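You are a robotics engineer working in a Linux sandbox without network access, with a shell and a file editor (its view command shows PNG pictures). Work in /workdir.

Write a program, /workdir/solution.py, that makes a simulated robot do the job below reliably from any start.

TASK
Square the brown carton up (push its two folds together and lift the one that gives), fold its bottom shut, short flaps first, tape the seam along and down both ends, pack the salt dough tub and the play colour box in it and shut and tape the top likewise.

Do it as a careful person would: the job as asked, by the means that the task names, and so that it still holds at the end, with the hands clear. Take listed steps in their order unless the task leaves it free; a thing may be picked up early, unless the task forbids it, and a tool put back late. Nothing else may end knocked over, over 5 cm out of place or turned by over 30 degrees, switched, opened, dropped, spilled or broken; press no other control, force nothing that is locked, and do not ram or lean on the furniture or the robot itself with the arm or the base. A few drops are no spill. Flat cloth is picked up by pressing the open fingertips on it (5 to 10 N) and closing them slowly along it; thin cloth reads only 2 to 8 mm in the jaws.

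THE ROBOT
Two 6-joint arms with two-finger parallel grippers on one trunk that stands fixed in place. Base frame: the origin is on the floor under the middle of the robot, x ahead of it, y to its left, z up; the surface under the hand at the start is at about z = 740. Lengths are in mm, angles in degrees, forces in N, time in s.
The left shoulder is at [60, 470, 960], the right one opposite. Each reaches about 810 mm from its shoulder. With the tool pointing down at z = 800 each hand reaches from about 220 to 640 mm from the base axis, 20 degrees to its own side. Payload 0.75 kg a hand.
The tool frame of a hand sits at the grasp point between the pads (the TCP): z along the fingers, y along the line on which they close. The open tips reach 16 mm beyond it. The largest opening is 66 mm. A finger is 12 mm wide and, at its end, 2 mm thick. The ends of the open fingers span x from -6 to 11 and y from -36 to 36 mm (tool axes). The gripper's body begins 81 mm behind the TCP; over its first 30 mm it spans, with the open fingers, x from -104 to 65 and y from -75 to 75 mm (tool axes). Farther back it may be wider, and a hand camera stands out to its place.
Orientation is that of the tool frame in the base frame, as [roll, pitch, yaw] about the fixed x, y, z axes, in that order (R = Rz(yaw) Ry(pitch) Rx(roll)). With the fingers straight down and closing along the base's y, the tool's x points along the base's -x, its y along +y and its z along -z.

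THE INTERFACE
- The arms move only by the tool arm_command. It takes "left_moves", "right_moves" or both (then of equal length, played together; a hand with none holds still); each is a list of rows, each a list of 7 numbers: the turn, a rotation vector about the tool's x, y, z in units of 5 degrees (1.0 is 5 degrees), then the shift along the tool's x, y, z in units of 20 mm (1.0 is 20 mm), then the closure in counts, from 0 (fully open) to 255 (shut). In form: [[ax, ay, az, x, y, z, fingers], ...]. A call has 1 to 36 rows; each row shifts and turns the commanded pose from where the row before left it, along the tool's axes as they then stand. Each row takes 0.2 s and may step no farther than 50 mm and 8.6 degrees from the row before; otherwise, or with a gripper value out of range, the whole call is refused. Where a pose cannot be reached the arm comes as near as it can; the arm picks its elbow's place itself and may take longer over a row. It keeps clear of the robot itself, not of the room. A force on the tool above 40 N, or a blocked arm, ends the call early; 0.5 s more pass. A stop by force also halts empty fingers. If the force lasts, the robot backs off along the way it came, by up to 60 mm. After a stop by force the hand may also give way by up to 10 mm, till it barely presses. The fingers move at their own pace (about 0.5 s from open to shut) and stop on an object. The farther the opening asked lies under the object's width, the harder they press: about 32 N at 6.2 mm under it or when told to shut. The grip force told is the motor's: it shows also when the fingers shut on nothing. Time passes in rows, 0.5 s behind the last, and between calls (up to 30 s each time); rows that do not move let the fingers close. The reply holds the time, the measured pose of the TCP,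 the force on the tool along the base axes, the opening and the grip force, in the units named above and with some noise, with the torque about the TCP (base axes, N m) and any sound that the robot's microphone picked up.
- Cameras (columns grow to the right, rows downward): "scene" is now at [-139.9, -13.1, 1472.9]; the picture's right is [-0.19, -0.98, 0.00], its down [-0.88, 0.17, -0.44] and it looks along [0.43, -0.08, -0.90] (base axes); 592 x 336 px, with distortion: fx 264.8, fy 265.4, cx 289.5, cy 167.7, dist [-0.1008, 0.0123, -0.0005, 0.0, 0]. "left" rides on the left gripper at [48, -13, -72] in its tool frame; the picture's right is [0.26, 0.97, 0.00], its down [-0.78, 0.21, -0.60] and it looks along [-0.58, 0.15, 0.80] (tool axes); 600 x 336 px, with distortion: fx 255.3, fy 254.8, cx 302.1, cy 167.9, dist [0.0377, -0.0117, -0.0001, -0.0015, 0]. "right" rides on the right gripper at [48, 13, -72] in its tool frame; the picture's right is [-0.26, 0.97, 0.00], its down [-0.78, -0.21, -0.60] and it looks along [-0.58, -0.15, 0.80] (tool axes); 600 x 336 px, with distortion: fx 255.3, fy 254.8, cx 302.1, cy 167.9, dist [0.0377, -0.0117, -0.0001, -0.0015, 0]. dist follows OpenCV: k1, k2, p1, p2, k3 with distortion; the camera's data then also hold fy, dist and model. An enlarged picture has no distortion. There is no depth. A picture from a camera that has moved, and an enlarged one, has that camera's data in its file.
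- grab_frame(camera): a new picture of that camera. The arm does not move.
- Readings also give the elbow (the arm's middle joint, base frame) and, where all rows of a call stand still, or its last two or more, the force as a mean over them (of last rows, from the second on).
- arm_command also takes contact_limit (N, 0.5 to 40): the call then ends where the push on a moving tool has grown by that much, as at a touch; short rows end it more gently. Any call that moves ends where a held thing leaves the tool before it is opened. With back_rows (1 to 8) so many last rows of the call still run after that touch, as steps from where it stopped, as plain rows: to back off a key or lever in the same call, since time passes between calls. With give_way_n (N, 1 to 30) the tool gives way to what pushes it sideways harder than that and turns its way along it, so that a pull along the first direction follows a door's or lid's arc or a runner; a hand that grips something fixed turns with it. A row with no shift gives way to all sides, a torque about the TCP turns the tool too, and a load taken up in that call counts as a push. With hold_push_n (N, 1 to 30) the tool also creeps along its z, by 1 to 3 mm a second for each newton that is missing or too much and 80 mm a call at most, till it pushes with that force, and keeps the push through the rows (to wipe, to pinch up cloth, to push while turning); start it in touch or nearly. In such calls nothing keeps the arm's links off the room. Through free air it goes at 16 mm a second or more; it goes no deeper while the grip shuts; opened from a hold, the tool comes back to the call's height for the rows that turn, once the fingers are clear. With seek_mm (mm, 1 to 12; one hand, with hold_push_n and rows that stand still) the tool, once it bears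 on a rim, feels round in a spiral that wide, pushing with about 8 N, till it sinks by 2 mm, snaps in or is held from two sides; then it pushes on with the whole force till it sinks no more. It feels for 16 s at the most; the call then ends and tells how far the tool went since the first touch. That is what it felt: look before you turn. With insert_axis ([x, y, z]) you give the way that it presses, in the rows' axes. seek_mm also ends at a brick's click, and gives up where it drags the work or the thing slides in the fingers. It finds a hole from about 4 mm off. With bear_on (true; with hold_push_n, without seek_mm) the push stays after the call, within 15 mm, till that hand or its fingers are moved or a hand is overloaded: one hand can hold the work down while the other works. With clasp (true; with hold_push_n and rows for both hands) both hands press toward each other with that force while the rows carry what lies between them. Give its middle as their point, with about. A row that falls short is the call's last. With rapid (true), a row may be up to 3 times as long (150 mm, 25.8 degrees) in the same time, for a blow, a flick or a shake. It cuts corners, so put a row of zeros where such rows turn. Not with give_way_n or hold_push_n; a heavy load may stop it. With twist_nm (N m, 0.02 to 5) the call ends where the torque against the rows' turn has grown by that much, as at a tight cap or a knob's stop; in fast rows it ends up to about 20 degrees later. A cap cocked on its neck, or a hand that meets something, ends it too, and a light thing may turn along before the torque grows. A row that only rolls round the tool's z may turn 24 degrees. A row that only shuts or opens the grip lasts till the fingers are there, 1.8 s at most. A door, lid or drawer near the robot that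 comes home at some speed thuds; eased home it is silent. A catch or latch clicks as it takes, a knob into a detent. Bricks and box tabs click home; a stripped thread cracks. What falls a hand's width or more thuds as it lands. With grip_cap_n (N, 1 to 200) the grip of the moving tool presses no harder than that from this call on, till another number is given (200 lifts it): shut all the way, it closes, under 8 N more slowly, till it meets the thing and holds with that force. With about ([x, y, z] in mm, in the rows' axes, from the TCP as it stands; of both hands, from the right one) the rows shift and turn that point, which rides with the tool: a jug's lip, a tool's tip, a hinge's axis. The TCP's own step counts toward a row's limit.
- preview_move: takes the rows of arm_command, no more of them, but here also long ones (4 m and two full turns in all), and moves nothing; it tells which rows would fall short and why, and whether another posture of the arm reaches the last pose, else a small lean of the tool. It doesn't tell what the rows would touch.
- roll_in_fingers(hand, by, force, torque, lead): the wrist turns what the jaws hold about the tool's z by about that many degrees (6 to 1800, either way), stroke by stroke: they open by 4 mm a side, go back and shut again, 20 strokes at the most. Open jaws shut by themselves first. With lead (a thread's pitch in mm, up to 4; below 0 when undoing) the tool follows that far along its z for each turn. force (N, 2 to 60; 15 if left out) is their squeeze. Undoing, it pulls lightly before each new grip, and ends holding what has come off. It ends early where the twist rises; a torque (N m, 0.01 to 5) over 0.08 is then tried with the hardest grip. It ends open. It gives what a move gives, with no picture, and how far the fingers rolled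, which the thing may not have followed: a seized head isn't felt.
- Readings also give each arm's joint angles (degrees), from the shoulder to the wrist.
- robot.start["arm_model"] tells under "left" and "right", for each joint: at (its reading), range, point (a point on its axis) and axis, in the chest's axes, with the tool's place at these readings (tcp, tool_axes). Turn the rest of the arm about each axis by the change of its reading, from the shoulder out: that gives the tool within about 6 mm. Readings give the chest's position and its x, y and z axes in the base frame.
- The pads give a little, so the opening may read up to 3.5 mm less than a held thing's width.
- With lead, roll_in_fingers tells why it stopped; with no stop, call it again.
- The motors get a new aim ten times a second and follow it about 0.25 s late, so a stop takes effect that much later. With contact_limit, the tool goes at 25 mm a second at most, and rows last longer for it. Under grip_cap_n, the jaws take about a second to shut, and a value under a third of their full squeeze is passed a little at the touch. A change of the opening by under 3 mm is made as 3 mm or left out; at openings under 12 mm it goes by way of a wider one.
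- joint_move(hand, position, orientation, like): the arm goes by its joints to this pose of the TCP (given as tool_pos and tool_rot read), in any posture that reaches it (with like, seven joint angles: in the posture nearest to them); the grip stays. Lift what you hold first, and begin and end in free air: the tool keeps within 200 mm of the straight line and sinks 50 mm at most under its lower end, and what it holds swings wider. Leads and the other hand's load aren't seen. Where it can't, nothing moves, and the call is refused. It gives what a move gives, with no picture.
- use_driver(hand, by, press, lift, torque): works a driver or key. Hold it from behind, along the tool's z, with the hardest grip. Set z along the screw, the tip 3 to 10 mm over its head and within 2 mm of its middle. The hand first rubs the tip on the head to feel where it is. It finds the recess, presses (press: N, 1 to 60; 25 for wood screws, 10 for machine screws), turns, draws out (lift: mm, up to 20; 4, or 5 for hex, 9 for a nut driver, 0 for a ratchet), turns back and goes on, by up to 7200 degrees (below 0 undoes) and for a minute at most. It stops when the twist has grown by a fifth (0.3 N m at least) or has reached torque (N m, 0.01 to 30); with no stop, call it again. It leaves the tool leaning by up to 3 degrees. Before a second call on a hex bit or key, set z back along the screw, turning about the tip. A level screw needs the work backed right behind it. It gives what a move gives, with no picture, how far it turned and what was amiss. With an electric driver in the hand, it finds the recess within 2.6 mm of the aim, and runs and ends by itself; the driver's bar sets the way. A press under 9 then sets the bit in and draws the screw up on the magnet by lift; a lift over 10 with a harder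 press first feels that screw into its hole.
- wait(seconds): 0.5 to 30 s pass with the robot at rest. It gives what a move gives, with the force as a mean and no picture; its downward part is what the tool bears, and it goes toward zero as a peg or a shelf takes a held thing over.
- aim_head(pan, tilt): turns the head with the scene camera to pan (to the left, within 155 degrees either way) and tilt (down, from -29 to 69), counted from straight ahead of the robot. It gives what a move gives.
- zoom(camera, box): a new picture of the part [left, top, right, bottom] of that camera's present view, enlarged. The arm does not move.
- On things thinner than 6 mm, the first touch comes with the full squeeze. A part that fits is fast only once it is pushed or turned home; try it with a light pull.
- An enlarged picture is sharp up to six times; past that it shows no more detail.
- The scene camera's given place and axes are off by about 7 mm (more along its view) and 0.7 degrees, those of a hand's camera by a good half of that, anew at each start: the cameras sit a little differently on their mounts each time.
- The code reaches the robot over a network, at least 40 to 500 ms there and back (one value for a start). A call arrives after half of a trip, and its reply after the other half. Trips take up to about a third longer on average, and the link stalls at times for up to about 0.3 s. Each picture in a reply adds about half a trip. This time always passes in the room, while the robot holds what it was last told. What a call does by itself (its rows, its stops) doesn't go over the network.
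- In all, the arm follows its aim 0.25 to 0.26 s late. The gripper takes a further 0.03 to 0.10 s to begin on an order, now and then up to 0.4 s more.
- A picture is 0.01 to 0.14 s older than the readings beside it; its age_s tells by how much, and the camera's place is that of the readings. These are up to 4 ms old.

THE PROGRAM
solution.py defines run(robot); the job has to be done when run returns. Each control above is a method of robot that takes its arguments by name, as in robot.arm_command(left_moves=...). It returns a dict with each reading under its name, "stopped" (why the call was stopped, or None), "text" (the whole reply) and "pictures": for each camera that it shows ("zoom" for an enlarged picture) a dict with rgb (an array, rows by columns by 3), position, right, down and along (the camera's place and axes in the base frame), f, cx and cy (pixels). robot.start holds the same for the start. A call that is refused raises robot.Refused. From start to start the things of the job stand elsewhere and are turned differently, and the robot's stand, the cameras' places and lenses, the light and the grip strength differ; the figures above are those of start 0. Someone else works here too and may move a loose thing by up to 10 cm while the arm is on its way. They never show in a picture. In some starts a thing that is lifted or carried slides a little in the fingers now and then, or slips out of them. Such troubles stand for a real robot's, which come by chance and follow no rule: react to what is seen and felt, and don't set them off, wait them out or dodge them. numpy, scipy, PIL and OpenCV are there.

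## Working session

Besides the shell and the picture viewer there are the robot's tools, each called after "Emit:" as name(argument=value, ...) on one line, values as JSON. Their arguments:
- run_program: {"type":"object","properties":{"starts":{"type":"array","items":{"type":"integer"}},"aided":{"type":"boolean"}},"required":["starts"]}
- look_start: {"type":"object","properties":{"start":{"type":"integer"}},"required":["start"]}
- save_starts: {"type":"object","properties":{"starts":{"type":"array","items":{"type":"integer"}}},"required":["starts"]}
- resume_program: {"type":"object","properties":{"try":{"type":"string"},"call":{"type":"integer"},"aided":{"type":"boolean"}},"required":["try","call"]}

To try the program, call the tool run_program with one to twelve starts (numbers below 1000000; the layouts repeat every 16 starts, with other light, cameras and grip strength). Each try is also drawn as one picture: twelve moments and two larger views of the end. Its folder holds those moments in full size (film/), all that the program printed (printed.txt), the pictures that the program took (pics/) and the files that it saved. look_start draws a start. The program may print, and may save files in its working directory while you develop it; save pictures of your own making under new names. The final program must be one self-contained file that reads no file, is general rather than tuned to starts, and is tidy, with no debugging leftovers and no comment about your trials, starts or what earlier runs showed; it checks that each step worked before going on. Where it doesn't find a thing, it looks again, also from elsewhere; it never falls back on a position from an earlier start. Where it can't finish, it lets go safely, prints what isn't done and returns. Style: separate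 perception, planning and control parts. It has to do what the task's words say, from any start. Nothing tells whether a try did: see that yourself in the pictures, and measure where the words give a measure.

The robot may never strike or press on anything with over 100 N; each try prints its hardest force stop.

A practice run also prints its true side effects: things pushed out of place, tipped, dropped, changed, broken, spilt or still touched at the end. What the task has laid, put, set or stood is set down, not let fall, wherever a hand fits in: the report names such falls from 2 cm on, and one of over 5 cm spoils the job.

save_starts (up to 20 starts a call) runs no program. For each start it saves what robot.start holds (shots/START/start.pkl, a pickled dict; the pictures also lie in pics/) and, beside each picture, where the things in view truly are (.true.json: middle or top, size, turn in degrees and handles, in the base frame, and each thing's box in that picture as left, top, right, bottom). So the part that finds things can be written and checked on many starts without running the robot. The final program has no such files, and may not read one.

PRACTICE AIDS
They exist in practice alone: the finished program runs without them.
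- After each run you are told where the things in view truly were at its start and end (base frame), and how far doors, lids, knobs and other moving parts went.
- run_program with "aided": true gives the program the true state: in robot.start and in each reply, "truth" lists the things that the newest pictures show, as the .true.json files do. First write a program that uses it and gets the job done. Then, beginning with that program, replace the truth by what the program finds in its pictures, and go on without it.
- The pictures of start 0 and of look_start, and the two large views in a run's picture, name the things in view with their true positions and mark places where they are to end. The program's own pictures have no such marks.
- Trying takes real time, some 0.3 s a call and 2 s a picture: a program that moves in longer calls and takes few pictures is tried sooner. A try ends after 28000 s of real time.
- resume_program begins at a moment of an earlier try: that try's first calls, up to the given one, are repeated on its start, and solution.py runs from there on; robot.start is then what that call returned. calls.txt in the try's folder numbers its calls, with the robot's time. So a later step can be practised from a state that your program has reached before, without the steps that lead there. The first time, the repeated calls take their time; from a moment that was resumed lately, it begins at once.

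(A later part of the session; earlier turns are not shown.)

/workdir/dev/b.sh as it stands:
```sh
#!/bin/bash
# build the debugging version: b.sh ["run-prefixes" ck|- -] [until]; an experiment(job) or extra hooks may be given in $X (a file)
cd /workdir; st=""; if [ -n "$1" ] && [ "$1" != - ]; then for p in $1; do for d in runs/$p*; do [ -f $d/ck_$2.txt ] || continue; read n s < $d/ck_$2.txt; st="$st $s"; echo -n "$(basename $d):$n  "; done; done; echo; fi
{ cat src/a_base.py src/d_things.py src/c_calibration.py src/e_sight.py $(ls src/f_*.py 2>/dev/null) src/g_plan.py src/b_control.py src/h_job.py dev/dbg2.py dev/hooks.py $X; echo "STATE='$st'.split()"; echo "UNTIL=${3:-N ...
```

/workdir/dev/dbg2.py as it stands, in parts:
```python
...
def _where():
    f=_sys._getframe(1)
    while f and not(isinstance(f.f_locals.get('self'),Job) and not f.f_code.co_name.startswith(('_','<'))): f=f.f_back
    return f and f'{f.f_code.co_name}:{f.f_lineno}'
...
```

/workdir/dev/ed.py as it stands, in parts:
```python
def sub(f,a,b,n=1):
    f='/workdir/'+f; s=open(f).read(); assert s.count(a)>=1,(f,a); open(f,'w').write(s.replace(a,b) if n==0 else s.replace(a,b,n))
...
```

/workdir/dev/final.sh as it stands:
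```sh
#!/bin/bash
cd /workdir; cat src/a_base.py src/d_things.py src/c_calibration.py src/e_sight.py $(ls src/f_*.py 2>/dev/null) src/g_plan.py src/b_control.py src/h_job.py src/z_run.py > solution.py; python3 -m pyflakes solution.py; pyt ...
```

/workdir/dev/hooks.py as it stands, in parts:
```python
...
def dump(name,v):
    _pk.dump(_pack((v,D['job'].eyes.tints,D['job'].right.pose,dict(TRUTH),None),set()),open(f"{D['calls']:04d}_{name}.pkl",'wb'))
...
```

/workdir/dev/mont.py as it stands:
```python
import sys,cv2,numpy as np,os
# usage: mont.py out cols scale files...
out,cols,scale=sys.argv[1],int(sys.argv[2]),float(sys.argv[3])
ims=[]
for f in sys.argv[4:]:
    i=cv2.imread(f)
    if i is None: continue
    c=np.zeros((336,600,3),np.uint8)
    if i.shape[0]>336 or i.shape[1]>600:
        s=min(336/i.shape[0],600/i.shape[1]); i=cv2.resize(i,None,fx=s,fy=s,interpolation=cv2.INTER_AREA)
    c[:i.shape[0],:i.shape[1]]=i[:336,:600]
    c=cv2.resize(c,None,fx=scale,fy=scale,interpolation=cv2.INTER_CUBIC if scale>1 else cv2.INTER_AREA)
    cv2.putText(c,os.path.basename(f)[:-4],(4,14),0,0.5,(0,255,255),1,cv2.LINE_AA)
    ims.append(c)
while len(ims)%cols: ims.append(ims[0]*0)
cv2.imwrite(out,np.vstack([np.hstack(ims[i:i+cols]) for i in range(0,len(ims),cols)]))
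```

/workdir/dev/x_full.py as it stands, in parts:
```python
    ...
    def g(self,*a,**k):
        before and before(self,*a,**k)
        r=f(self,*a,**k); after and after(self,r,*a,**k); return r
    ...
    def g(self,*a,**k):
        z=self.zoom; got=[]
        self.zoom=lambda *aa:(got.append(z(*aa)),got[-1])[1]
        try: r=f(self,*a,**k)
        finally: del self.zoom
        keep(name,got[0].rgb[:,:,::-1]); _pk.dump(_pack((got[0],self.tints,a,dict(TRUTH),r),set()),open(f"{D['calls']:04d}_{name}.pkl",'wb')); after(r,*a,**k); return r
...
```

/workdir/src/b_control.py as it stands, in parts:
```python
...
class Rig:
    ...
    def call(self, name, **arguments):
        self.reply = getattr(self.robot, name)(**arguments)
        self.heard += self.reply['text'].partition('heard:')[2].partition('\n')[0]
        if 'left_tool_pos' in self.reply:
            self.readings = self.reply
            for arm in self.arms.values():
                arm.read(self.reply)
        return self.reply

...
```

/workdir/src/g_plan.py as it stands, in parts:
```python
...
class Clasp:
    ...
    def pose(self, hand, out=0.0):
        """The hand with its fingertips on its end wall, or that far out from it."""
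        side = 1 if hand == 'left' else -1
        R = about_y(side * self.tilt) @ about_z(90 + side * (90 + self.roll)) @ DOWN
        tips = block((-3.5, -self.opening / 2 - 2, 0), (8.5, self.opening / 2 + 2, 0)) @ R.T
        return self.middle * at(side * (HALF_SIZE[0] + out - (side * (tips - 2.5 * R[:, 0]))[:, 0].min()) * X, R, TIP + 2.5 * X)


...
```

```bash
cd /workdir && cat dev/dbg2.py dev/hooks.py dev/x_full.py; cat dev/l.sh dev/m.sh dev/ed.py
```

```text
# ---- debugging layer (development only)
import pickle as _pk, base64 as _b64, zlib as _zl, time as _time, traceback as _tb, sys as _sys
np.set_printoptions(precision=1,suppress=True,linewidth=200)
LOG=open('log.txt','w'); TRUTH={}; D=dict(calls=0,clock=0,n=0,job=None)
def log(*a): print(*a,file=LOG,flush=True)
_call=Rig.call
def _logged(self,name,**kw):
    D['calls']+=1
    r=_call(self,name,**kw); D['clock']=r.get('clock',D['clock'])
    for t in r.get('truth') or []: TRUTH[t['name']]=t
    tch=r.get('stopped') and "row's line" in r['stopped'] and any(_sys._getframe(k).f_code.co_name=='touch' for k in range(2,7))
    notes=[l[:130] for l in r['text'].split('\n') if l and not l.startswith(('left_','right_','clock','chest','head','right joints','left joints','stops so far')) and name not in('zoom','grab_frame') and not tch]
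    if notes: log('   !',D['calls'],_where(),*notes)
    return r
Rig.call=_logged
def _where():
    f=_sys._getframe(1)
    while f and not(isinstance(f.f_locals.get('self'),Job) and not f.f_code.co_name.startswith(('_','<'))): f=f.f_back
    return f and f'{f.f_code.co_name}:{f.f_lineno}'
def show(arm,tag='',F=None,t=TIP):
    F=F or Pose()
    log(f"{D['calls']} {tag} {arm.hand[0]}",F.inverse()(arm.point(t)),'err',F.R.T@(arm.point(t)-arm.aim(t)),'F',F.R.T@arm.force,'op',arm.opening)
def carton(tag=''):
    c=TRUTH.get('brown carton')
    log('   T',tag,c and (c['centre'],c['yaw'],c['tilt']),' '.join(''.join(w[0] for w in n.split()[2:])+'=%.0f'%t['now'] for n,t in sorted(TRUTH.items()) if 'now' in t and 'carton' in n and abs(t['now'])>.6 and 'back wall' not in n and 'right wall' not in n))
def draw(v,solids,img=None,col=(0,255,0)):
    img=v.rgb[:,:,::-1].copy() if img is None else img
    for s in solids: cv2.polylines(img,[cv2.convexHull((np.clip(v.project(s),-3e3,3e3)*16).round().astype(np.int32))],True,col,1,cv2.LINE_AA,4)
    return img
def keep(name,img):
    cv2.imwrite(f"{D['calls']:04d}_{name}.png",img)
def peek(name,P,r=170):
    """a debugging picture round a point"""
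    v=D['job'].eyes.zoom([block(np.array(P)-r*.7,np.array(P)+r*.7)],0); keep(name,v.rgb[:,:,::-1]); carton(name); return v
def wrap_fn(name,after):
    f=globals()[name]
    def g(*a,**k):
        r=f(*a,**k); after(r,*a,**k); return r
    globals()[name]=g
def _located(r,thing,view,table,near=None):
    if r[0] is None: return log('   locate',thing.name,'none')
    if near is None and view.pose.p[2]>1400: return
    t=TRUTH.get('red tape gun' if thing is GUN else thing.name); e=''
    if t: e=vec(*(r[0].p[:2]-t['centre'][:2]),wrap(heading(r[0])-t['yaw']-90*(thing is FLAT_CARTON),thing.symmetry or 1e-3))
    log(f"   {D['calls']} see {thing.name.split()[-1]} {'S' if view.pose.p[2]>1400 else 'H'}",vec(*r[0].p[:2],heading(r[0])),'' if r[1] else 'NO','err',e)
    keep(thing.name.split()[-1],draw(view,placed(r[0],thing.marks)))
wrap_fn('locate',_located)
def _pack(o,memo):
    if isinstance(o,Thing): return ('@thing',[k for k,v in globals().items() if v is o][0])
    if type(o).__name__ in globals() and type(o) is globals()[type(o).__name__] and hasattr(o,'__dict__') and type(o).__module__==Job.__module__:
        if id(o) in memo: return ('@ref',id(o))
        memo.add(id(o)); return ('@obj',type(o).__name__,id(o),{k:_pack(v,memo) for k,v in o.__dict__.items() if k not in('robot','reply','readings')})
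    if isinstance(o,dict): return ('@dict',[(_pack(k,memo),_pack(v,memo)) for k,v in o.items()])
    if isinstance(o,(list,tuple)): return ('@seq',isinstance(o,list),[_pack(v,memo) for v in o])
    return ('@raw',o)
def _unpack(p,memo):
    if p[0]=='@thing': return globals()[p[1]]
    if p[0]=='@ref': return memo[p[1]]
    if p[0]=='@obj':
        o=memo[p[2]]=object.__new__(globals()[p[1]])
        for k,v in p[3].items(): setattr(o,k,_unpack(v,memo))
        return o
    if p[0]=='@dict': return {_unpack(k,memo):_unpack(v,memo) for k,v in p[1]}
    if p[0]=='@seq': r=[_unpack(v,memo) for v in p[2]]; return r if p[1] else tuple(r)
    return p[1]
def checkpoint(name,index):
    D['job'].rig.call('wait',seconds=.5); D['job'].stamp=D['clock']
    open(f'ck_{name}.txt','w').write(f"{D['calls']} "+_b64.b64encode(_zl.compress(_pk.dumps((_pack(D['job'],set()),index,D['calls'],TRUTH)))).decode())
    log(f"== ck {name} call {D['calls']} t={D['clock']:.0f}")
def run(robot):
    index=0
    if STATE:
        S=[_pk.loads(_zl.decompress(_b64.b64decode(s))) for s in STATE]
        p,index,D['calls'],T=min(S,key=lambda s:abs(s[0][3].get('stamp',(0,0))[1]-robot.start.get('clock',0))); TRUTH.update(T)
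        job=_unpack(p,{}); job.rig.robot=robot; job.rig.reply=job.rig.readings=robot.start
    else: job=Job(robot)
    D['job']=job
    for t in robot.start.get('truth') or []: TRUTH[t['name']]=t
    try:
        if 'experiment' in globals(): experiment(job)
        else:
            for i,(name,step) in list(enumerate(job.steps()))[index:UNTIL]:
                step(); checkpoint(str(i+1),i+1)
        log('DONE',D['clock'])
    except Exception as e:
        log('CRASH',repr(e)[:300],[(f.name,f.lineno) for f in _tb.extract_tb(e.__traceback__) if f.filename.endswith('solution.py')][1:])
        try: keep('crash',job.eyes.view('scene').rgb[:,:,::-1]); carton('crash')
        except Exception: pass

_fit=Eyes.fit
def _fit2(self,shape,starts,steps,*a,**k):
    z=self.zoom; got=[]
    self.zoom=lambda *aa:(got.append(z(*aa)),got[-1])[1]
    try: r=_fit(self,shape,starts,steps,*a,**k)
    finally: del self.zoom
    name=_sys._getframe(1).f_code.co_name
    _pk.dump(_pack((got[0],self.tints,self.backdrop,dict(TRUTH),r),set()),open(f"{D['calls']:04d}_{name}.pkl",'wb'))
    keep(name,draw(got[0],[] if r is None else shape(*r))); log(f"   {D['calls']} fit {name}",r,truebox()); carton()
    return r
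Eyes.fit=_fit2
def truebox():
    if 'brown carton' not in TRUTH: return ''
    t=TRUTH['brown carton']
    if t['tilt']<45: return 'true',vec(*t['centre'][:2],wrap(t['yaw']+90,180))
    B=true_box(); return 'true',vec(*B.p,heading(B))
def true_box():
    T=lambda n:np.array(TRUTH['brown carton '+n]['centre'] if n else TRUTH['brown carton']['centre'])
    yaw=TRUTH['brown carton']['yaw']; a=vec(cosd(yaw),sind(yaw),0); a*=np.sign(a[1])
    b=np.cross(Z,a); f=T('')
    ins=np.array([t['centre'] for n,t in TRUTH.items() if n.endswith(' wall')]).mean(0); side=np.sign((ins-f)@b)
    return Pose(f+side*b*71.75,np.column_stack([a,b,Z]))
TRACE=set(); FRAME=[None]
_play=Rig.play
def _play2(self,moments,**k):
    r=_play(self,moments,**k); w=_where()
    if w and w.split(':')[0] in TRACE:
        F=FRAME[0] or Pose(); s=f"{D['calls']} :{w.split(':')[1]}"
        for a in moments[0]: s+=f" {a.hand[0].upper()}{F.inverse()(a.point()).round().astype(int)} e{(F.R.T@(a.point()-a.aim(TIP))).round().astype(int)} F{(F.R.T@a.force).round().astype(int)}"
        if 'truth' in self.reply: s+=' '+brief()
        log(' '.join(s.split()).replace('[ ','['))
    return r
Rig.play=_play2
def brief():
    b=truebox(); return (str(b[1].round().astype(int)) if b else '')+' '+' '.join(''.join(w[0] for w in n.split()[2:])+'=%.0f'%t['now'] for n,t in sorted(TRUTH.items()) if 'now' in t and 'carton' in n and abs(t['now'])>2.5 and 'back wall' not in n and 'right wall' not in n)+(' tilt%d'%TRUTH['brown carton']['tilt'] if TRUTH['brown carton']['tilt'] not in(0,90) else '')
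def true_gun(arm):
    g=TRUTH['red tape gun']; c=np.array(g['centre']); h=np.array(g['handles'][0])
    best=None
    for s in (1,-1):
        y=arm.pose.R[:,1]*s; x=unit(c-h); x=unit(x-y*(x@y)); R0=np.column_stack([x,y,np.cross(x,y)])
        def res(w):
            R=turn(w)@R0
            return np.r_[R@vec(-93,-18,0)-(h-c),np.degrees(np.arccos(np.clip(R[2,2],-1,1)))-g['tilt'],(R[:,1]-y)*3]
        r=least_squares(res,np.zeros(3)+.01)
        if best is None or r.cost<best[0]: best=(r.cost,turn(r.x)@R0)
    return Pose(c,best[1])
def holdstr(H):
    z=H.R[:,2]; return f"tip{H(TIP).round()} beta {np.degrees(np.arctan2(z[0],-z[2])):.0f} play {np.degrees(np.arcsin(H.R[0,1])):.0f} twist {np.degrees(np.arcsin(H.R[2,1])):.0f}"
def gunlog(tag=''):
    arm=D['job'].right; G=true_gun(arm); log('   G',tag,holdstr(G.inverse()*arm.pose),'op',arm.opening,'q',arm.q.round()); return G
def dump(name,v):
    _pk.dump(_pack((v,D['job'].eyes.tints,D['job'].right.pose,dict(TRUTH),None),set()),open(f"{D['calls']:04d}_{name}.pkl",'wb'))
def _hg(r,view,table,tool,hold):
    keep('held',draw(view,placed(tool*(r or hold).inverse(),GUN_RED+GUN_ROLL+GUN_TAPE))); log('   held',r and holdstr(r))
    if 'red tape gun' in TRUTH: gunlog('true')
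wrap_fn('held_gun',_hg)
ROLLPICS=[None]
_roll=Job.roll
def _roll2(self,a,z,l,fa=0,fd=0,**k):
    r=_roll(self,a,z,l,fa,fd,**k); R=self.right; F=self.felt(R); heard='heard' in self.rig.reply['text'] and self.rig.reply['text'].split('heard')[1][2:6]
    if ROLLPICS[0] is not None:
        s=f"{D['calls']} aim{vec(a,z,l,fa,fd).round()} est{F.inverse()((R.pose*self.hold.inverse())(ROLLER)).round()} F{(F.R.T@R.force).round()} {heard or ''}"
        lvl=ROLLPICS[0](a,z,l)
        if lvl:
            if lvl>1: v=self.eyes.zoom([block(F(min(max(a,-70),70),0,50)-60,F(min(max(a,-70),70),0,50)+60)],0); keep('r',v.rgb[:,:,::-1])
            v=self.eyes.view('scene')
            if 'red tape gun' in TRUTH:
                G=true_gun(R); B=true_box(); s+=f" | true{B.inverse()(G(ROLLER)).round()} lean {np.degrees(np.arcsin(-G.R[:,0]@B.R[:,0])):.0f} side {np.degrees(np.arcsin(-G.R[:,0]@B.R[:,1])):.0f} box{(F.inverse()*B).p.round()} {heading(B):.0f}"
        log(' '.join(s.split()).replace('[ ','[').replace('.]',']').replace('. ',' '))
    return r
Job.roll=_roll2
def brief():
    b=truebox(); return (str(b[1].round().astype(int)) if b else '')+' '+' '.join(''.join(w[0] for w in n.split()[2:])+'=%.0f'%t['now'] for n,t in sorted(TRUTH.items()) if 'now' in t and 'carton' in n and abs(t['now'])>2.5 and abs(t['now']-90)>3)+' t%d'%TRUTH['brown carton']['tilt']
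def carton(tag=''):
    if tag and 'brown carton' in TRUTH: log('   T',tag,brief())
def wrap_m(cls,name,after=None,before=None):
    f=getattr(cls,name)
    def g(self,*a,**k):
        before and before(self,*a,**k)
        r=f(self,*a,**k); after and after(self,r,*a,**k); return r
    setattr(cls,name,g)
def _zoomed(name,after):
    f=getattr(Eyes,name)
    def g(self,*a,**k):
        z=self.zoom; got=[]
        self.zoom=lambda *aa:(got.append(z(*aa)),got[-1])[1]
        try: r=f(self,*a,**k)
        finally: del self.zoom
        keep(name,got[0].rgb[:,:,::-1]); _pk.dump(_pack((got[0],self.tints,a,dict(TRUTH),r),set()),open(f"{D['calls']:04d}_{name}.pkl",'wb')); after(r,*a,**k); return r
    setattr(Eyes,name,g)
_zoomed('taped',lambda r,*a,**k:(log('  ',D['calls'],'taped',r),carton('taped')))
def _in(r,thing,c):
    t=TRUTH.get(thing.name); log('  ',D['calls'],'inside',r,t and (true_box().inverse()(t['centre']),t['tilt']))
_zoomed('inside',_in)
wrap_m(Job,'back_off',before=lambda self,*a:(log('  ',D['calls'],'BACK OFF',repr(D.get('why'))[:110]),keep('backoff',self.eyes.view('scene').rgb[:,:,::-1]),carton('back')))
def _stop_init(self,*a): Exception.__init__(self,*a); D['why']=(_where(),a)
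Stopped.__init__=_stop_init
wrap_m(Job,'fold_short_flaps',after=lambda self,r,*a:(self.rig.call('wait',seconds=.5),carton('short')))
wrap_m(Job,'fold_long_flaps',after=lambda self,r:log('   held z',self.felt(self.left).inverse()(self.left.point())))
wrap_m(Job,'survey',after=lambda self,r:log('stations',*[s.p[:2] for s in (self.stations.squaring,self.stations.taping,self.stations.packing)],'edge',self.map.edge))
_wr=within_reach
def within_reach(h,p):
    r=_wr(h,p); d=np.linalg.norm(r.p-p.p)
    if d>3 and D.get('wr')!=_where(): D['wr']=_where(); log('   REACH',h,_where(),round(d))
    return r
def _sq(self,r,place,angle,height):
    log('  ',D['calls'],'lift_fold',round(angle),height,'->','up' if r else 'NO')
wrap_m(Job,'lift_fold',after=_sq)
def _lt(self,r):
    log('  ',D['calls'],'lay_tape',r,D.pop('snaps',[]))
wrap_m(Job,'lay_tape',after=_lt)
_r3=Job.roll
def _roll3(self,*a,**k):
    r=_r3(self,*a,**k)
    if 'snap' in self.rig.reply['text']: D.setdefault('snaps',[]).append(tuple(int(v) for v in a[:2]))
    return r
Job.roll=_roll3
#!/bin/bash
# logs of the last call's runs; l.sh [grep-v pattern]
cd /workdir; n=$(ls runs|tail -1|cut -c1-3); for d in runs/${n}_*; do echo "# $d"; grep -v -E "${1:-^zzz}" $d/log.txt | cut -c1-170 | tail -${N:-150}; done
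#!/bin/bash
# montage of the last call's runs: m.sh cols scale globs...
cd /workdir; n=${R:-$(ls runs|tail -1|cut -c1-3)}; c=$1; s=$2; shift 2; python3 -c "import cv2,numpy as np; cv2.imwrite('view/m.png',np.zeros((8,8,3),'uint8'))"
f=$(for d in runs/${n}*; do for g in "$@"; do ls $d/$g.png 2>/dev/null; done | sort -u; done | tail -${K:-24}); [ -n "$f" ] && python3 dev/mont.py view/m.png $c $s $f; true
def sub(f,a,b,n=1):
    f='/workdir/'+f; s=open(f).read(); assert s.count(a)>=1,(f,a); open(f,'w').write(s.replace(a,b) if n==0 else s.replace(a,b,n))
def between(f,a,b,new):
    """replace from the first a up to (not including) the next b"""
    f='/workdir/'+f; s=open(f).read(); i=s.index(a); j=len(s) if b is None else s.index(b,i+len(a)); open(f,'w').write(s[:i]+new+s[j:])
```

```bash
cd /workdir && cp -r src bak/src_127 && dev/final.sh
```

```text
2027 solution.py
python3.13: No module named pyflakes
```

Emit:
run_program(starts=[1])

```text
start 1: the program ran to its end; ended at 1183 s after 653 calls; force stops 0; side effects: none; picture: runs/128_start1/film.png
truly, at the start (base frame, mm): brown carton middle [351.0, -128.0, 742.0], turned -100.0 degrees; salt dough tub middle [336.0, 49.0, 771.0], turned 167.0 degrees; brown carton inside top [309.0, -121.0, 813.0], turned -100.0 degrees; play colour box middle [486.0, 142.0, 765.0], turned 160.0 degrees; brown carton left wall middle [356.0, -99.0, 748.0], turned to 2.0 degrees (shut 90.0, open 0.0); brown carton left bottom flap middle [277.0, -85.0, 748.0], turned to 0.0 degrees (shut 90.0, open 0.0); brown carton front bottom flap middle [268.0, -114.0, 742.0], turned to 0.0 degrees (shut 90.0, open 0.0); brown carton back wall middle [326.0, -266.0, 751.0], turned to 178.0 degrees (shut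 90.0, open 0.0); brown carton back bottom flap middle [244.0, -251.0, 751.0], turned to 0.0 degrees (shut 90.0, open 0.0); brown carton left top flap middle [435.0, -113.0, 748.0], turned to 0.0 degrees (shut 90.0, open 0.0); brown carton front top flap middle [433.0, -143.0, 742.0], turned to 0.0 degrees (shut 90.0, open 0.0); brown carton back top flap middle [409.0, -281.0, 751.0], turned to 0.0 degrees (shut 90.0, open 0.0); pin cap middle [373.0, 300.0, 749.0], turned 90.0 degrees; noodle die middle [278.0, 300.0, 747.0], turned 90.0 degrees; carton leaflet middle [599.0, -149.0, 873.0], turned -92.0 degrees; press piston middle [478.0, 295.0, 777.0], turned 90.0 degrees
truly, at the end (base frame, mm): brown carton middle [191.0, 152.0, 859.0], turned -99.0 degrees; salt dough tub middle [357.0, 256.0, 771.0], turned 164.0 degrees; brown carton inside top [262.0, 140.0, 901.0], turned -99.0 degrees; play colour box middle [482.0, 200.0, 765.0], turned -178.0 degrees; brown carton left bottom flap middle [272.0, 206.0, 905.0], turned to 87.0 degrees (shut 90.0, open 0.0); brown carton left wall middle [278.0, 241.0, 859.0], turned to 89.7 degrees (shut 90.0, open 0.0); brown carton back bottom flap middle [305.0, 133.0, 928.0], turned to 53.2 degrees (shut 90.0, open 0.0); brown carton front bottom flap middle [219.0, 147.0, 929.0], turned to 51.7 degrees (shut 90.0, open 0.0); brown carton left top flap middle [278.0, 241.0, 779.0], turned to 0.1 degrees (shut 90.0, open 0.0); brown carton back wall middle [333.0, 129.0, 859.0], turned to 90.3 degrees (shut 90.0, open 0.0); lever knob middle [383.0, 390.0, 757.0], turned 90.0 degrees; star die middle [288.0, 390.0, 747.0], turned 90.0 degrees; red tape gun middle [420.0, -469.0, 769.0], turned 13.0 degrees; noodle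 die middle [278.0, 300.0, 747.0], turned 90.0 degrees; press barrel middle [488.0, 385.0, 775.0], turned 90.0 degrees; press piston middle [478.0, 295.0, 777.0], turned 90.0 degrees
truly, parts that move: brown carton left wall turns from 90 (shut) to 0 (open) degrees: 2 at the start, 2 to 135 on the way, 89.7 at the end; brown carton left bottom flap turns from 90 (shut) to 0 (open) degrees: 0 at the start, -2 to 98.6 on the way, 87 at the end; brown carton front bottom flap turns from 90 (shut) to 0 (open) degrees: 0 at the start, -1.8 to 90.4 on the way, 51.7 at the end; brown carton back wall turns from 90 (shut) to 0 (open) degrees: 178 at the start, 45 to 178 on the way, 90.3 at the end; brown carton back bottom flap turns from 90 (shut) to 0 (open) degrees: 0 at the start, -10.6 to 90.3 on the way, 53.2 at the end; brown carton left top flap turns from 90 (shut) to 0 (open) degrees: 0 at the start, 0 to 0.1 on the way, 0.1 at the end; brown carton front top flap turns from 90 (shut) to 0 (open) degrees: 0 at the start, -3 to 8.5 on the way, 0.9 at the end; brown carton back top flap turns from 90 (shut) to 0 (open) degrees: 0 at the start, -2 to 2.1 on the way, 0.2 at the end
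Stopped: the tape does not hold. Not done: tape its bottom; turn it over; pack the tub; pack the box; bring it back; fold its top shut; tape its top.
```

View /workdir/runs/128_start1/film.png

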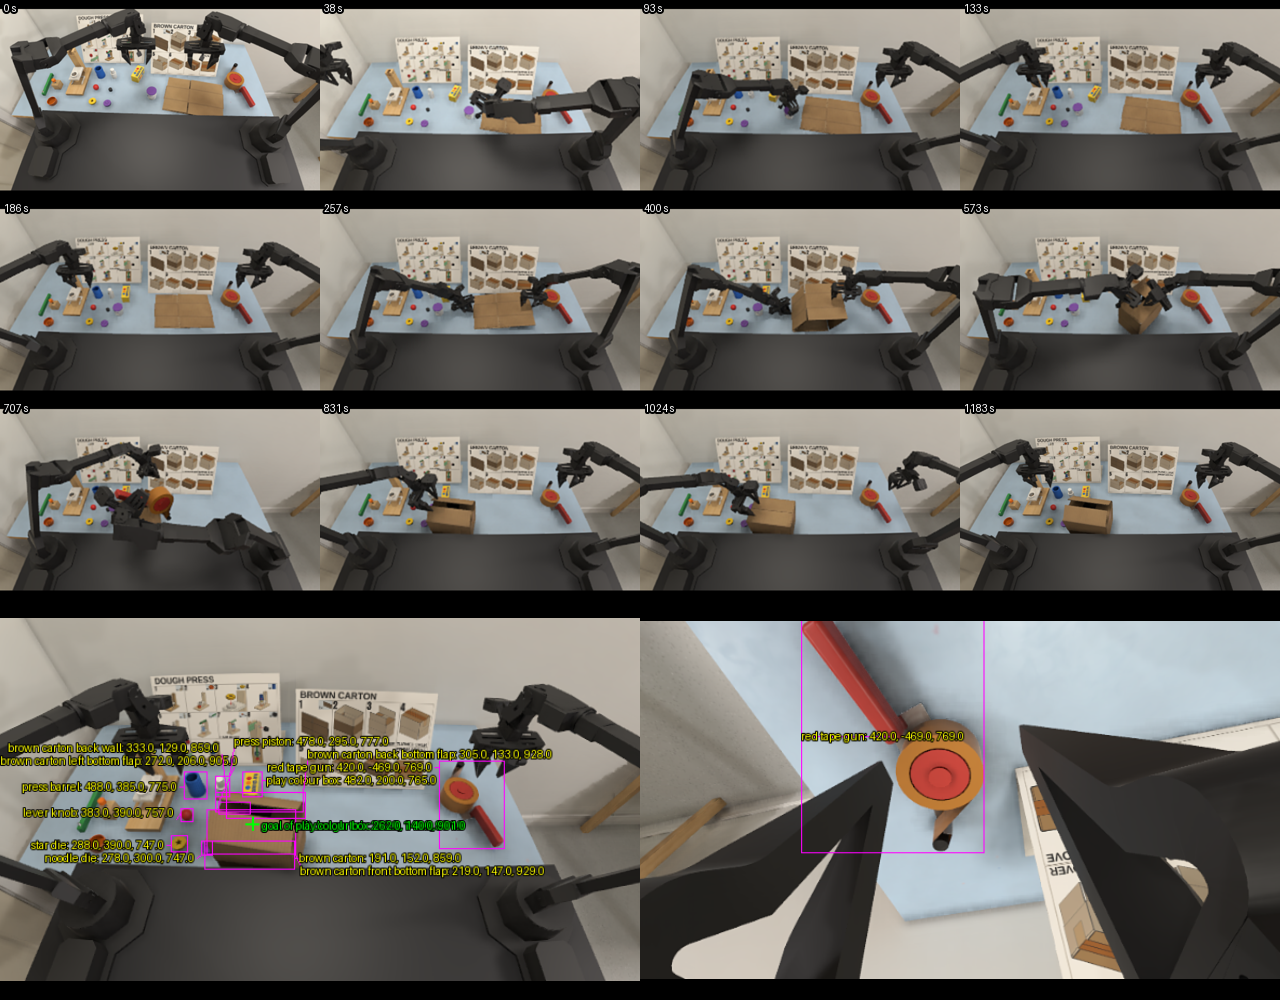

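```bash
cd /workdir && ls runs/128_start1 runs/128_start1/pics | head -30; sed -n 205,330p runs/128_start1/calls.txt | cut -c1-160
```

```text
runs/128_start1:
calls.txt
film
film.png
pics
printed.txt
solution.py

runs/128_start1/pics:
000_left.json
000_left.png
000_right.json
000_right.png
000_scene.json
000_scene.png
005_zoom.json
005_zoom.png
006_zoom.json
006_zoom.png
007_zoom.json
007_zoom.png
008_zoom.json
008_zoom.png
010_left.json
010_left.png
013_left.json
013_left.png
015_left.json
015_left.png
018_left.json
205 303.5 s arm_command
206 304.9 s arm_command
207 306.5 s arm_command
208 308.0 s arm_command
209 309.4 s arm_command
210 310.8 s arm_command
211 312.1 s arm_command
212 313.5 s arm_command
213 315.7 s arm_command
214 316.9 s arm_command
215 319.6 s arm_command
216 320.6 s joint_move
217 321.6 s joint_move
218 321.9 s zoom
219 322.5 s zoom
220 326.0 s arm_command
221 328.3 s arm_command
222 330.8 s arm_command
223 333.1 s arm_command
224 334.5 s arm_command
225 335.4 s arm_command
226 336.5 s arm_command
227 337.5 s arm_command
228 338.4 s arm_command
229 339.6 s arm_command
230 340.9 s arm_command
231 342.2 s arm_command
232 343.6 s arm_command
233 344.8 s arm_command
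234 346.0 s arm_command
235 347.2 s arm_command
236 348.4 s arm_command
237 349.7 s arm_command
238 351.5 s arm_command
239 353.1 s arm_command
240 354.5 s arm_command
241 355.8 s arm_command
242 357.2 s arm_command
243 358.6 s arm_command
244 360.8 s arm_command
245 362.1 s arm_command
246 364.9 s arm_command
247 365.9 s joint_move
248 366.9 s joint_move
249 367.2 s zoom
250 367.6 s zoom
251 371.1 s arm_command
252 373.3 s arm_command
253 375.8 s arm_command
254 378.3 s arm_command
255 379.7 s arm_command
256 380.6 s arm_command
257 381.6 s arm_command
258 382.5 s arm_command
259 383.5 s arm_command
260 384.7 s arm_command
261 385.9 s arm_command
262 387.3 s arm_command
263 388.6 s arm_command
264 389.8 s arm_command
265 391.0 s arm_command
266 392.1 s arm_command
267 393.3 s arm_command
268 394.7 s arm_command
269 396.2 s arm_command
270 398.2 s arm_command
271 400.2 s arm_command
272 402.2 s arm_command
273 403.9 s arm_command
274 405.7 s arm_command
275 406.9 s arm_command
276 409.0 s arm_command
277 411.6 s arm_command
278 412.5 s arm_command
279 414.0 s arm_command
280 415.6 s arm_command
281 417.1 s arm_command
282 418.5 s arm_command
283 419.9 s arm_command
284 426.6 s wait
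285 430.8 s arm_command
286 431.8 s arm_command
287 435.1 s arm_command
288 436.2 s joint_move
289 437.2 s joint_move
290 437.4 s zoom
291 440.4 s joint_move
292 442.1 s arm_command
293 443.1 s arm_command
294 444.2 s arm_command
295 446.0 s arm_command
296 447.4 s arm_command
297 455.3 s arm_command
298 456.2 s arm_command
299 457.6 s arm_command
300 458.8 s arm_command
301 460.1 s arm_command
302 461.0 s arm_command
303 466.8 s arm_command
304 467.1 s zoom
305 470.3 s arm_command
306 472.2 s arm_command
307 473.7 s arm_command
308 475.3 s arm_command
309 478.9 s arm_command
310 484.6 s wait
311 486.4 s arm_command
312 487.6 s arm_command
313 488.7 s arm_command
314 490.3 s arm_command
315 492.5 s arm_command
316 494.4 s arm_command
317 495.4 s arm_command
318 496.4 s arm_command
319 497.4 s arm_command
320 498.7 s arm_command
321 499.7 s arm_command
322 503.0 s arm_command
323 508.8 s wait
324 510.6 s arm_command
325 511.8 s arm_command
326 513.0 s arm_command
327 514.5 s arm_command
328 515.5 s arm_command
329 518.9 s arm_command
330 519.1 s zoom
```

```bash
cd /workdir && sed -n 330,500p runs/128_start1/calls.txt | awk '{printf "%s:%s:%s ", $1,$2,substr($4,1,4)} END{print ""}'; ls runs/128_start1/pics/*.png | awk -F/ '{print $4}' | tail -50 | tr '\n' ' '; ls runs/128_start1/film
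```

```text
330:519.1:zoom 331:522.9:arm_ 332:524.3:arm_ 333:525.2:arm_ 334:526.6:arm_ 335:528.0:arm_ 336:529.1:arm_ 337:530.3:arm_ 338:531.6:arm_ 339:532.7:arm_ 340:534.3:arm_ 341:535.7:arm_ 342:537.1:arm_ 343:543.9:wait 344:545.2:arm_ 345:547.0:arm_ 346:548.2:arm_ 347:549.2:arm_ 348:550.3:arm_ 349:551.5:arm_ 350:555.6:arm_ 351:557.0:arm_ 352:558.1:arm_ 353:559.7:arm_ 354:560.9:arm_ 355:562.0:arm_ 356:563.2:arm_ 357:564.4:arm_ 358:565.6:arm_ 359:566.8:arm_ 360:567.9:arm_ 361:569.1:arm_ 362:571.0:arm_ 363:572.2:arm_ 364:573.4:arm_ 365:574.5:arm_ 366:575.7:arm_ 367:576.9:arm_ 368:578.0:arm_ 369:579.2:arm_ 370:580.4:arm_ 371:581.7:arm_ 372:582.9:arm_ 373:583.9:arm_ 374:589.7:arm_ 375:590.0:zoom 376:590.7:zoom 377:597.9:arm_ 378:598.1:grab 379:599.7:arm_ 380:601.3:arm_ 381:602.2:arm_ 382:603.2:arm_ 383:604.2:arm_ 384:605.9:arm_ 385:607.4:arm_ 386:609.7:arm_ 387:610.9:arm_ 388:612.2:arm_ 389:613.6:arm_ 390:615.2:arm_ 391:622.2:arm_ 392:623.2:join 393:624.2:join 394:624.4:zoom 395:628.8:arm_ 396:631.6:arm_ 397:633.1:arm_ 398:634.5:arm_ 399:635.5:arm_ 400:635.8:zoom 401:636.4:zoom 402:643.5:arm_ 403:643.8:grab 404:645.3:arm_ 405:646.8:arm_ 406:648.0:arm_ 407:649.5:arm_ 408:653.2:arm_ 409:654.2:arm_ 410:657.6:arm_ 411:664.6:arm_ 412:664.8:zoom 413:668.4:arm_ 414:671.2:arm_ 415:672.5:arm_ 416:673.6:arm_ 417:675.5:arm_ 418:676.7:arm_ 419:677.7:arm_ 420:678.6:arm_ 421:679.6:arm_ 422:680.5:arm_ 423:682.3:arm_ 424:684.2:arm_ 425:685.8:arm_ 426:688.0:arm_ 427:690.0:arm_ 428:692.2:arm_ 429:694.3:arm_ 430:697.4:arm_ 431:700.8:arm_ 432:704.1:arm_ 433:707.3:arm_ 434:710.5:arm_ 435:712.5:arm_ 436:713.4:arm_ 437:714.8:arm_ 438:715.7:arm_ 439:717.6:arm_ 440:719.1:arm_ 441:720.1:arm_ 442:721.3:arm_ 443:722.3:arm_ 444:723.3:arm_ 445:724.4:arm_ 446:725.6:arm_ 447:729.4:arm_ 448:731.2:arm_ 449:735.8:arm_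 450:737.1:arm_ 451:738.2:arm_ 452:739.1:arm_ 453:740.2:arm_ 454:741.4:arm_ 455:744.9:arm_ 456:746.6:arm_ 457:750.9:arm_ 458:752.6:arm_ 459:753.6:arm_ 460:754.6:arm_ 461:755.6:arm_ 462:756.8:arm_ 463:760.6:arm_ 464:762.1:arm_ 465:766.7:arm_ 466:768.6:arm_ 467:770.2:arm_ 468:772.1:arm_ 469:774.8:arm_ 470:779.2:arm_ 471:781.4:arm_ 472:782.4:arm_ 473:787.2:arm_ 474:794.7:arm_ 475:795.0:zoom 476:802.2:arm_ 477:806.5:arm_ 478:807.7:arm_ 479:810.1:arm_ 480:811.6:arm_ 481:812.9:arm_ 482:815.0:arm_ 483:822.0:arm_ 484:822.3:zoom 485:823.1:zoom 486:828.1:arm_ 487:831.0:arm_ 488:832.5:arm_ 489:833.9:arm_ 490:834.9:arm_ 491:835.2:zoom 492:835.8:zoom 493:842.9:arm_ 494:843.2:grab 495:844.7:arm_ 496:846.2:arm_ 497:847.2:arm_ 498:848.4:arm_ 499:849.9:arm_ 500:853.7:arm_ 
112_left.png 131_zoom.png 132_zoom.png 149_zoom.png 150_zoom.png 151_zoom.png 184_zoom.png 185_zoom.png 218_zoom.png 219_zoom.png 252_zoom.png 253_zoom.png 285_zoom.png 286_zoom.png 329_zoom.png 344_zoom.png 372_zoom.png 419_zoom.png 420_zoom.png 422_right.png 439_zoom.png 445_zoom.png 446_zoom.png 449_right.png 458_zoom.png 525_zoom.png 534_zoom.png 535_zoom.png 542_zoom.png 543_zoom.png 545_right.png 556_zoom.png 578_zoom.png 588_zoom.png 589_zoom.png 590_zoom.png 592_right.png 602_zoom.png 626_zoom.png 636_zoom.png 637_zoom.png 638_zoom.png 640_right.png 654_zoom.png 662_zoom.png 664_zoom.png 666_right.png 675_zoom.png 698_zoom.png 707_zoom.png 00_0s.png
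01_38s.png
02_93s.png
03_133s.png
04_186s.png
05_257s.png
06_400s.png
07_573s.png
08_707s.png
09_831s.png
10_1024s.png
11_1183s.png
```

```bash
cd /workdir/runs/128_start1/pics && python3 /workdir/dev/mont.py /workdir/view/m.png 4 0.55 372_zoom.png 419_zoom.png 420_zoom.png 422_right.png 439_zoom.png 445_zoom.png 446_zoom.png 449_right.png 458_zoom.png 525_zoom.png 534_zoom.png 535_zoom.png
```

```text
(no output)
```

View /workdir/view/m.png

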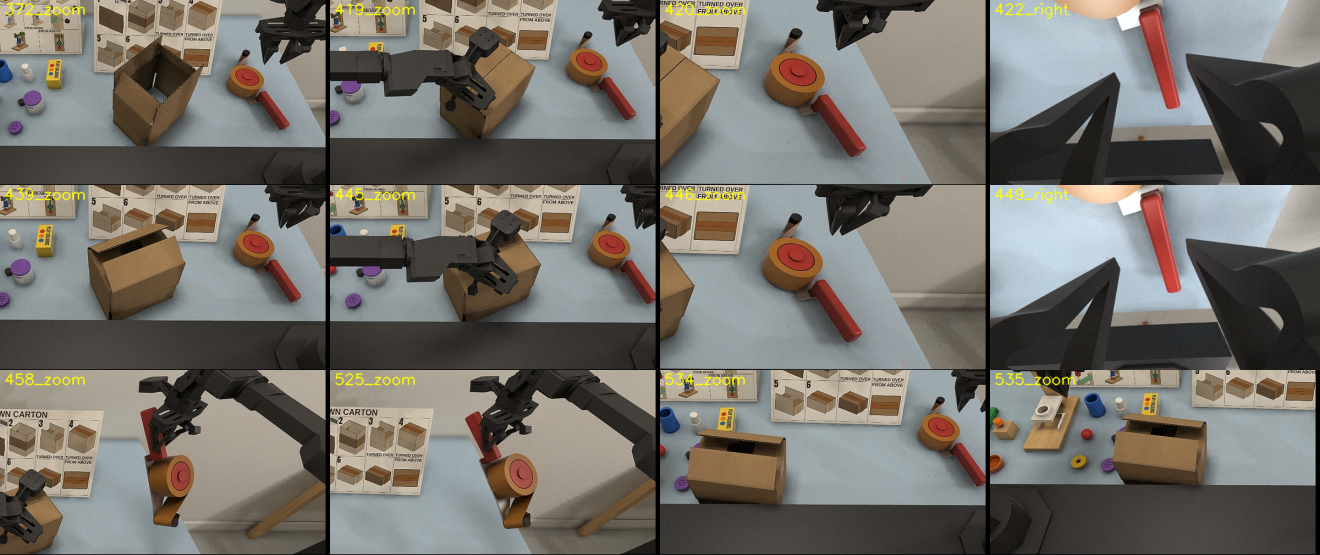

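```bash
cd /workdir && grep -n "truth" runs/126_start6/log.txt | head -3; sed -n 1,200p runs/126_start6/log.txt | cut -c1-200 | tail -45; ls runs | tail -12
```

```text
   78 see carton S [363.   17.5  10. ]  err [-1.   1.5  1. ]
   94 see carton S [406.9 -79.   -1. ]  err [-0.1  2.   1. ]
== ck 4 call 95 t=137
   96 fit tube [408.2 -79.   -1.1  -5.4] ('true', array([407., -81.,  -2.]))
   97 see carton S [406.4 -78.9  -0.8]  err [-0.6  2.1  1.2]
   118 lift_fold 2 6 -> up
   135 fit tube [404.  -83.5  -1.8  93.3] ('true', array([403., -83.,  -2.]))
== ck 5 call 136 t=205
   153 fit carton [ 367.6 -110.4  136.1    5.6] ('true', array([ 365.6, -112.2,  859. ,  134. ]))
== ck 6 call 154 t=238
   177 fit carton [ 367.1 -114.2  135.6    7.5] ('true', array([ 362.6, -113.2,  859. ,  134. ]))
   T short [ 357 -114  859  134]  t90
   held z [69.6 12.6 52.9]
== ck 7 call 225 t=360
   226 fit carton [ 364.4 -111.5  139.5    5.8] ('true', array([ 361. , -113.7,  859. ,  138. ]))
   227 see gun S [ 541.1 -448.3   -6.1]  err [ 4.1  6.7 -0.1]
   229 see gun H [ 548.5 -453.6   -6.2]  err [11.5  1.4 -0.2]
   ! 235 take_gun:1757 stopped in row 5 (right hand): the held thing left the tool; the commanded pose is now the measured one
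   236 BACK OFF ('take_gun:1757', ('stopped in row 5 (right hand): the held thing left the tool; the commanded pose is now the
   T back [ 363 -111  859  138] btf=3 t90
   244 fit carton [361.1 -79.  127.1   4.6] ('true', array([359. , -77.8, 859. , 126. ]))
   251 fit carton [363.8 -78.2 127.1   3.9] ('true', array([359. , -77.8, 859. , 126. ]))
   252 see gun S [ 544.  -446.2   -7.4]  err [ 5.   6.8 -0.4]
   254 see gun H [ 549.8 -451.5   -7.6]  err [10.8  1.5 -0.6]
   held tip[-48. -18.  -5.] beta 49 play -0 twist -0
   G true tip[-48. -15.  -8.] beta 47 play 1 twist 2 op 21.8 q [  8.  -3.  94.   0.  89. -29.]
   ! 267 roll:1811 heard: thud stopped in row 4 (right hand): the held thing left the tool; the commanded pose is now the measured one
   267 BACK OFF ('roll:1811', ('stopped in row 4 (right hand): the held thing left the tool; the commanded pose is now the mea
   T back [359 -79 859 126] bbf=53 fbf=54 t90
   275 fit carton [360.2 -67.1 122.3   4. ] ('true', array([360.5, -68. , 859. , 121. ]))
   281 fit carton [364.6 -61.4 120.    4.2] ('true', array([365.4, -63.3, 859. , 118. ]))
   282 see gun S [1047.2 -809.9  -43.4] NO err [ 423.2 -445.9  179.6]
   284 see gun S [ 830.1 -477.8  -27.9] NO err [ 206.1 -113.8 -164.9]
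   286 see gun S [532.3 567.6  59.3] NO err [-91.7 931.6 -77.7]
   288 see gun S [ 748.3 -430.1  -29.9] NO err [ 124.3  -66.1 -166.9]
   locate tape gun none
   293 see gun S [ 822.  -512.9  -42. ] NO err [ 198.  -148.9 -179. ]
   295 see gun S [532.4 567.7  59.3] NO err [-91.6 931.7 -77.7]
   297 see gun S [ 839.9 -483.6  -28.2] NO err [ 215.9 -119.6 -165.2]
   301 see gun H [ 388.5  277.6 -129.1] NO err [-235.5  641.6   93.9]
   locate tape gun none
   304 see gun S [532.5 567.5  59.2] NO err [-91.5 931.5 -77.8]
   locate tape gun none
CRASH Failed('the tape gun is not to be seen') [('<lambda>', 2011), ('tape', 1909), ('persist', 1291), ('attempt', 1904), ('take_gun', 1753), ('grip_gun', 1733), ('find', 1368)]
   T crash [365 -63 859 118] fbf=81 t90
120_start2
121_start2
122_start2
123_start2
124_start3
125_start3
126_start3
126_start4
126_start5
126_start6
127_start3
128_start1
```

```bash
cd /workdir && python3 - <<'E'
import sys; sys.path.insert(0,'dev')
from ed import *
sub('dev/dbg2.py',"    for t in r.get('truth') or []: TRUTH[t['name']]=t\n    tch=","""    for t in r.get('truth') or []: TRUTH[t['name']]=t
    _pk.dump(dict(n=D['calls'],name=name,where=_where(),stack=_stack(),t=D['clock'],stopped=r.get('stopped'),heard=r['text'].partition('heard:')[2].partition('\\n')[0][:30],
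        arms={h:dict(p=a.pose.p,R=a.pose.R,ap=a.aim.p,aR=a.aim.R,F=a.force,push=a.push,op=a.opening,q=a.q) for h,a in self.arms.items()},
        truth={t['name']:{k:t[k] for k in('centre','yaw','tilt','now','handles') if k in t} for t in r.get('truth') or [] if any(w in t['name'] for w in('brown carton','gun','tub','colour box'))},
        carton=D['job'] and D['job'].carton and (D['job'].carton.p,D['job'].carton.R),hold=D['job'] and D['job'].hold and (D['job'].hold.p,D['job'].hold.R)),REC); REC.flush()
    tch=""")
sub('dev/dbg2.py',"LOG=open('log.txt','w');","LOG=open('log.txt','w'); REC=open('rec.pkl','wb');")
sub('dev/dbg2.py',"def show(arm,","""def _stack():
    f=_sys._getframe(1); s=[]
    while f:
        if isinstance(f.f_locals.get('self'),Job) and not f.f_code.co_name.startswith(('_','<','g')) or f.f_code.co_name.startswith('grip_gun'): s.append(f'{f.f_code.co_name}:{f.f_lineno}')
        f=f.f_back
    return s
def show(arm,""")
E
cat > dev/rec.py <<'E'
"""rec.py run first last [flags]: the flight recorder. flags: l r (hands, in the true carton's frame; w = world), g (gun), f (flaps), c (only rows where the carton moved)"""
import sys,pickle,glob,numpy as np
from scipy.spatial.transform import Rotation
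def load(run):
    f=open(sorted(glob.glob(f'/workdir/runs/{run}*'))[0]+'/rec.pkl','rb'); out=[]
    while True:
        try: out.append(pickle.load(f))
        except EOFError: return out
def I(v): return ','.join('%d'%round(x) for x in np.ravel(v))
def box(T):
    if 'brown carton' not in T: return None
    t=T['brown carton']; y=np.radians(t['yaw']); a=np.array([np.cos(y),np.sin(y),0])
    if t['tilt']<45:
        y+=np.pi/2; return np.array(t['centre'],float),Rotation.from_rotvec([0,0,(y+np.pi/2)%np.pi-np.pi/2]).as_matrix()
    a*=np.sign(a[1]); b=np.cross([0,0,1],a); f=np.array(t['centre'])
    ins=np.array([t['centre'] for n,t in T.items() if n.endswith(' wall') or 'inside' in n] or [f]).mean(0); side=np.sign((ins-f)@b)
    return f+side*b*71.75,np.column_stack([a,b,[0,0,1]])
if __name__=='__main__':
    run,a,b=sys.argv[1],int(sys.argv[2]),int(sys.argv[3]); fl=sys.argv[4] if len(sys.argv)>4 else 'lr'
    T={}; last=None
    for r in load(run):
        if 'brown carton' in r['truth']: T={k:v for k,v in T.items() if 'carton' not in k or 'flap' in k}
        T.update(r['truth'])
        if not a<=r['n']<=b: continue
        B=box(T); s=f"{r['n']} {r['stack'][1 if r['stack'] and r['stack'][0].startswith(('roll','clasp')) and len(r['stack'])>1 else 0] if r['stack'] else ''}"
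        key=None
        if B: key=np.r_[B[0],np.degrees(np.arctan2(B[1][1,0],B[1][0,0]))]; s+=' B'+I(key)+('' if 'brown carton' in r['truth'] else '?')+(' t%d'%T['brown carton']['tilt'] if T['brown carton']['tilt'] not in(0,90) else '')
        if 'c' in fl:
            if last is not None and key is not None and np.abs(key-last).max()<3 and not r['stopped']: continue
            last=key
        p0,R0=(np.zeros(3),np.eye(3)) if 'w' in fl or not B else B
        for h in('left','right'):
            if h[0] in fl:
                m=r['arms'][h]; tip=m['p']+m['R'][:,2]*16; aim=m['ap']+m['aR'][:,2]*16
                s+=f" {h[0].upper()}{I(R0.T@(tip-p0))} e{I(R0.T@(tip-aim))} F{I(R0.T@m['F'])}"+(' o%d'%m['op'] if 'o' in fl else '')
        if 'k' in fl and r['hold']:
            m=r['arms']['right']; hp,hR=r['hold']; s+=' K'+I(R0.T@(m['p']+m['R']@hR.T@(np.array([141.5,-50.5,0])-hp)-p0))
        if 'g' in fl and 'red tape gun' in T: g=T['red tape gun']; s+=f" G{I(g['centre'])} y{g['yaw']:.0f} t{g['tilt']:.0f}"+('' if 'red tape gun' in r['truth'] else '?')
        if 'f' in fl: s+=' '+' '.join(''.join(w[0] for w in n.split()[2:])+'%.0f'%t['now'] for n,t in sorted(T.items()) if 'now' in t and 'carton' in n and abs(t['now'])>2.5 and abs(t['now']-90)>2)
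        print(s+(' '+r['heard'][:10] if r['heard'] else '')+(' STOP' if r['stopped'] else ''))
E
sed -i "s/self.reply = getattr(self.robot, name)(\*\*arguments)/self.reply = getattr(self.robot, name)(**arguments)/" src/b_control.py
X=dev/x_full.py dev/b.sh - -
```

```text
(no output)
```

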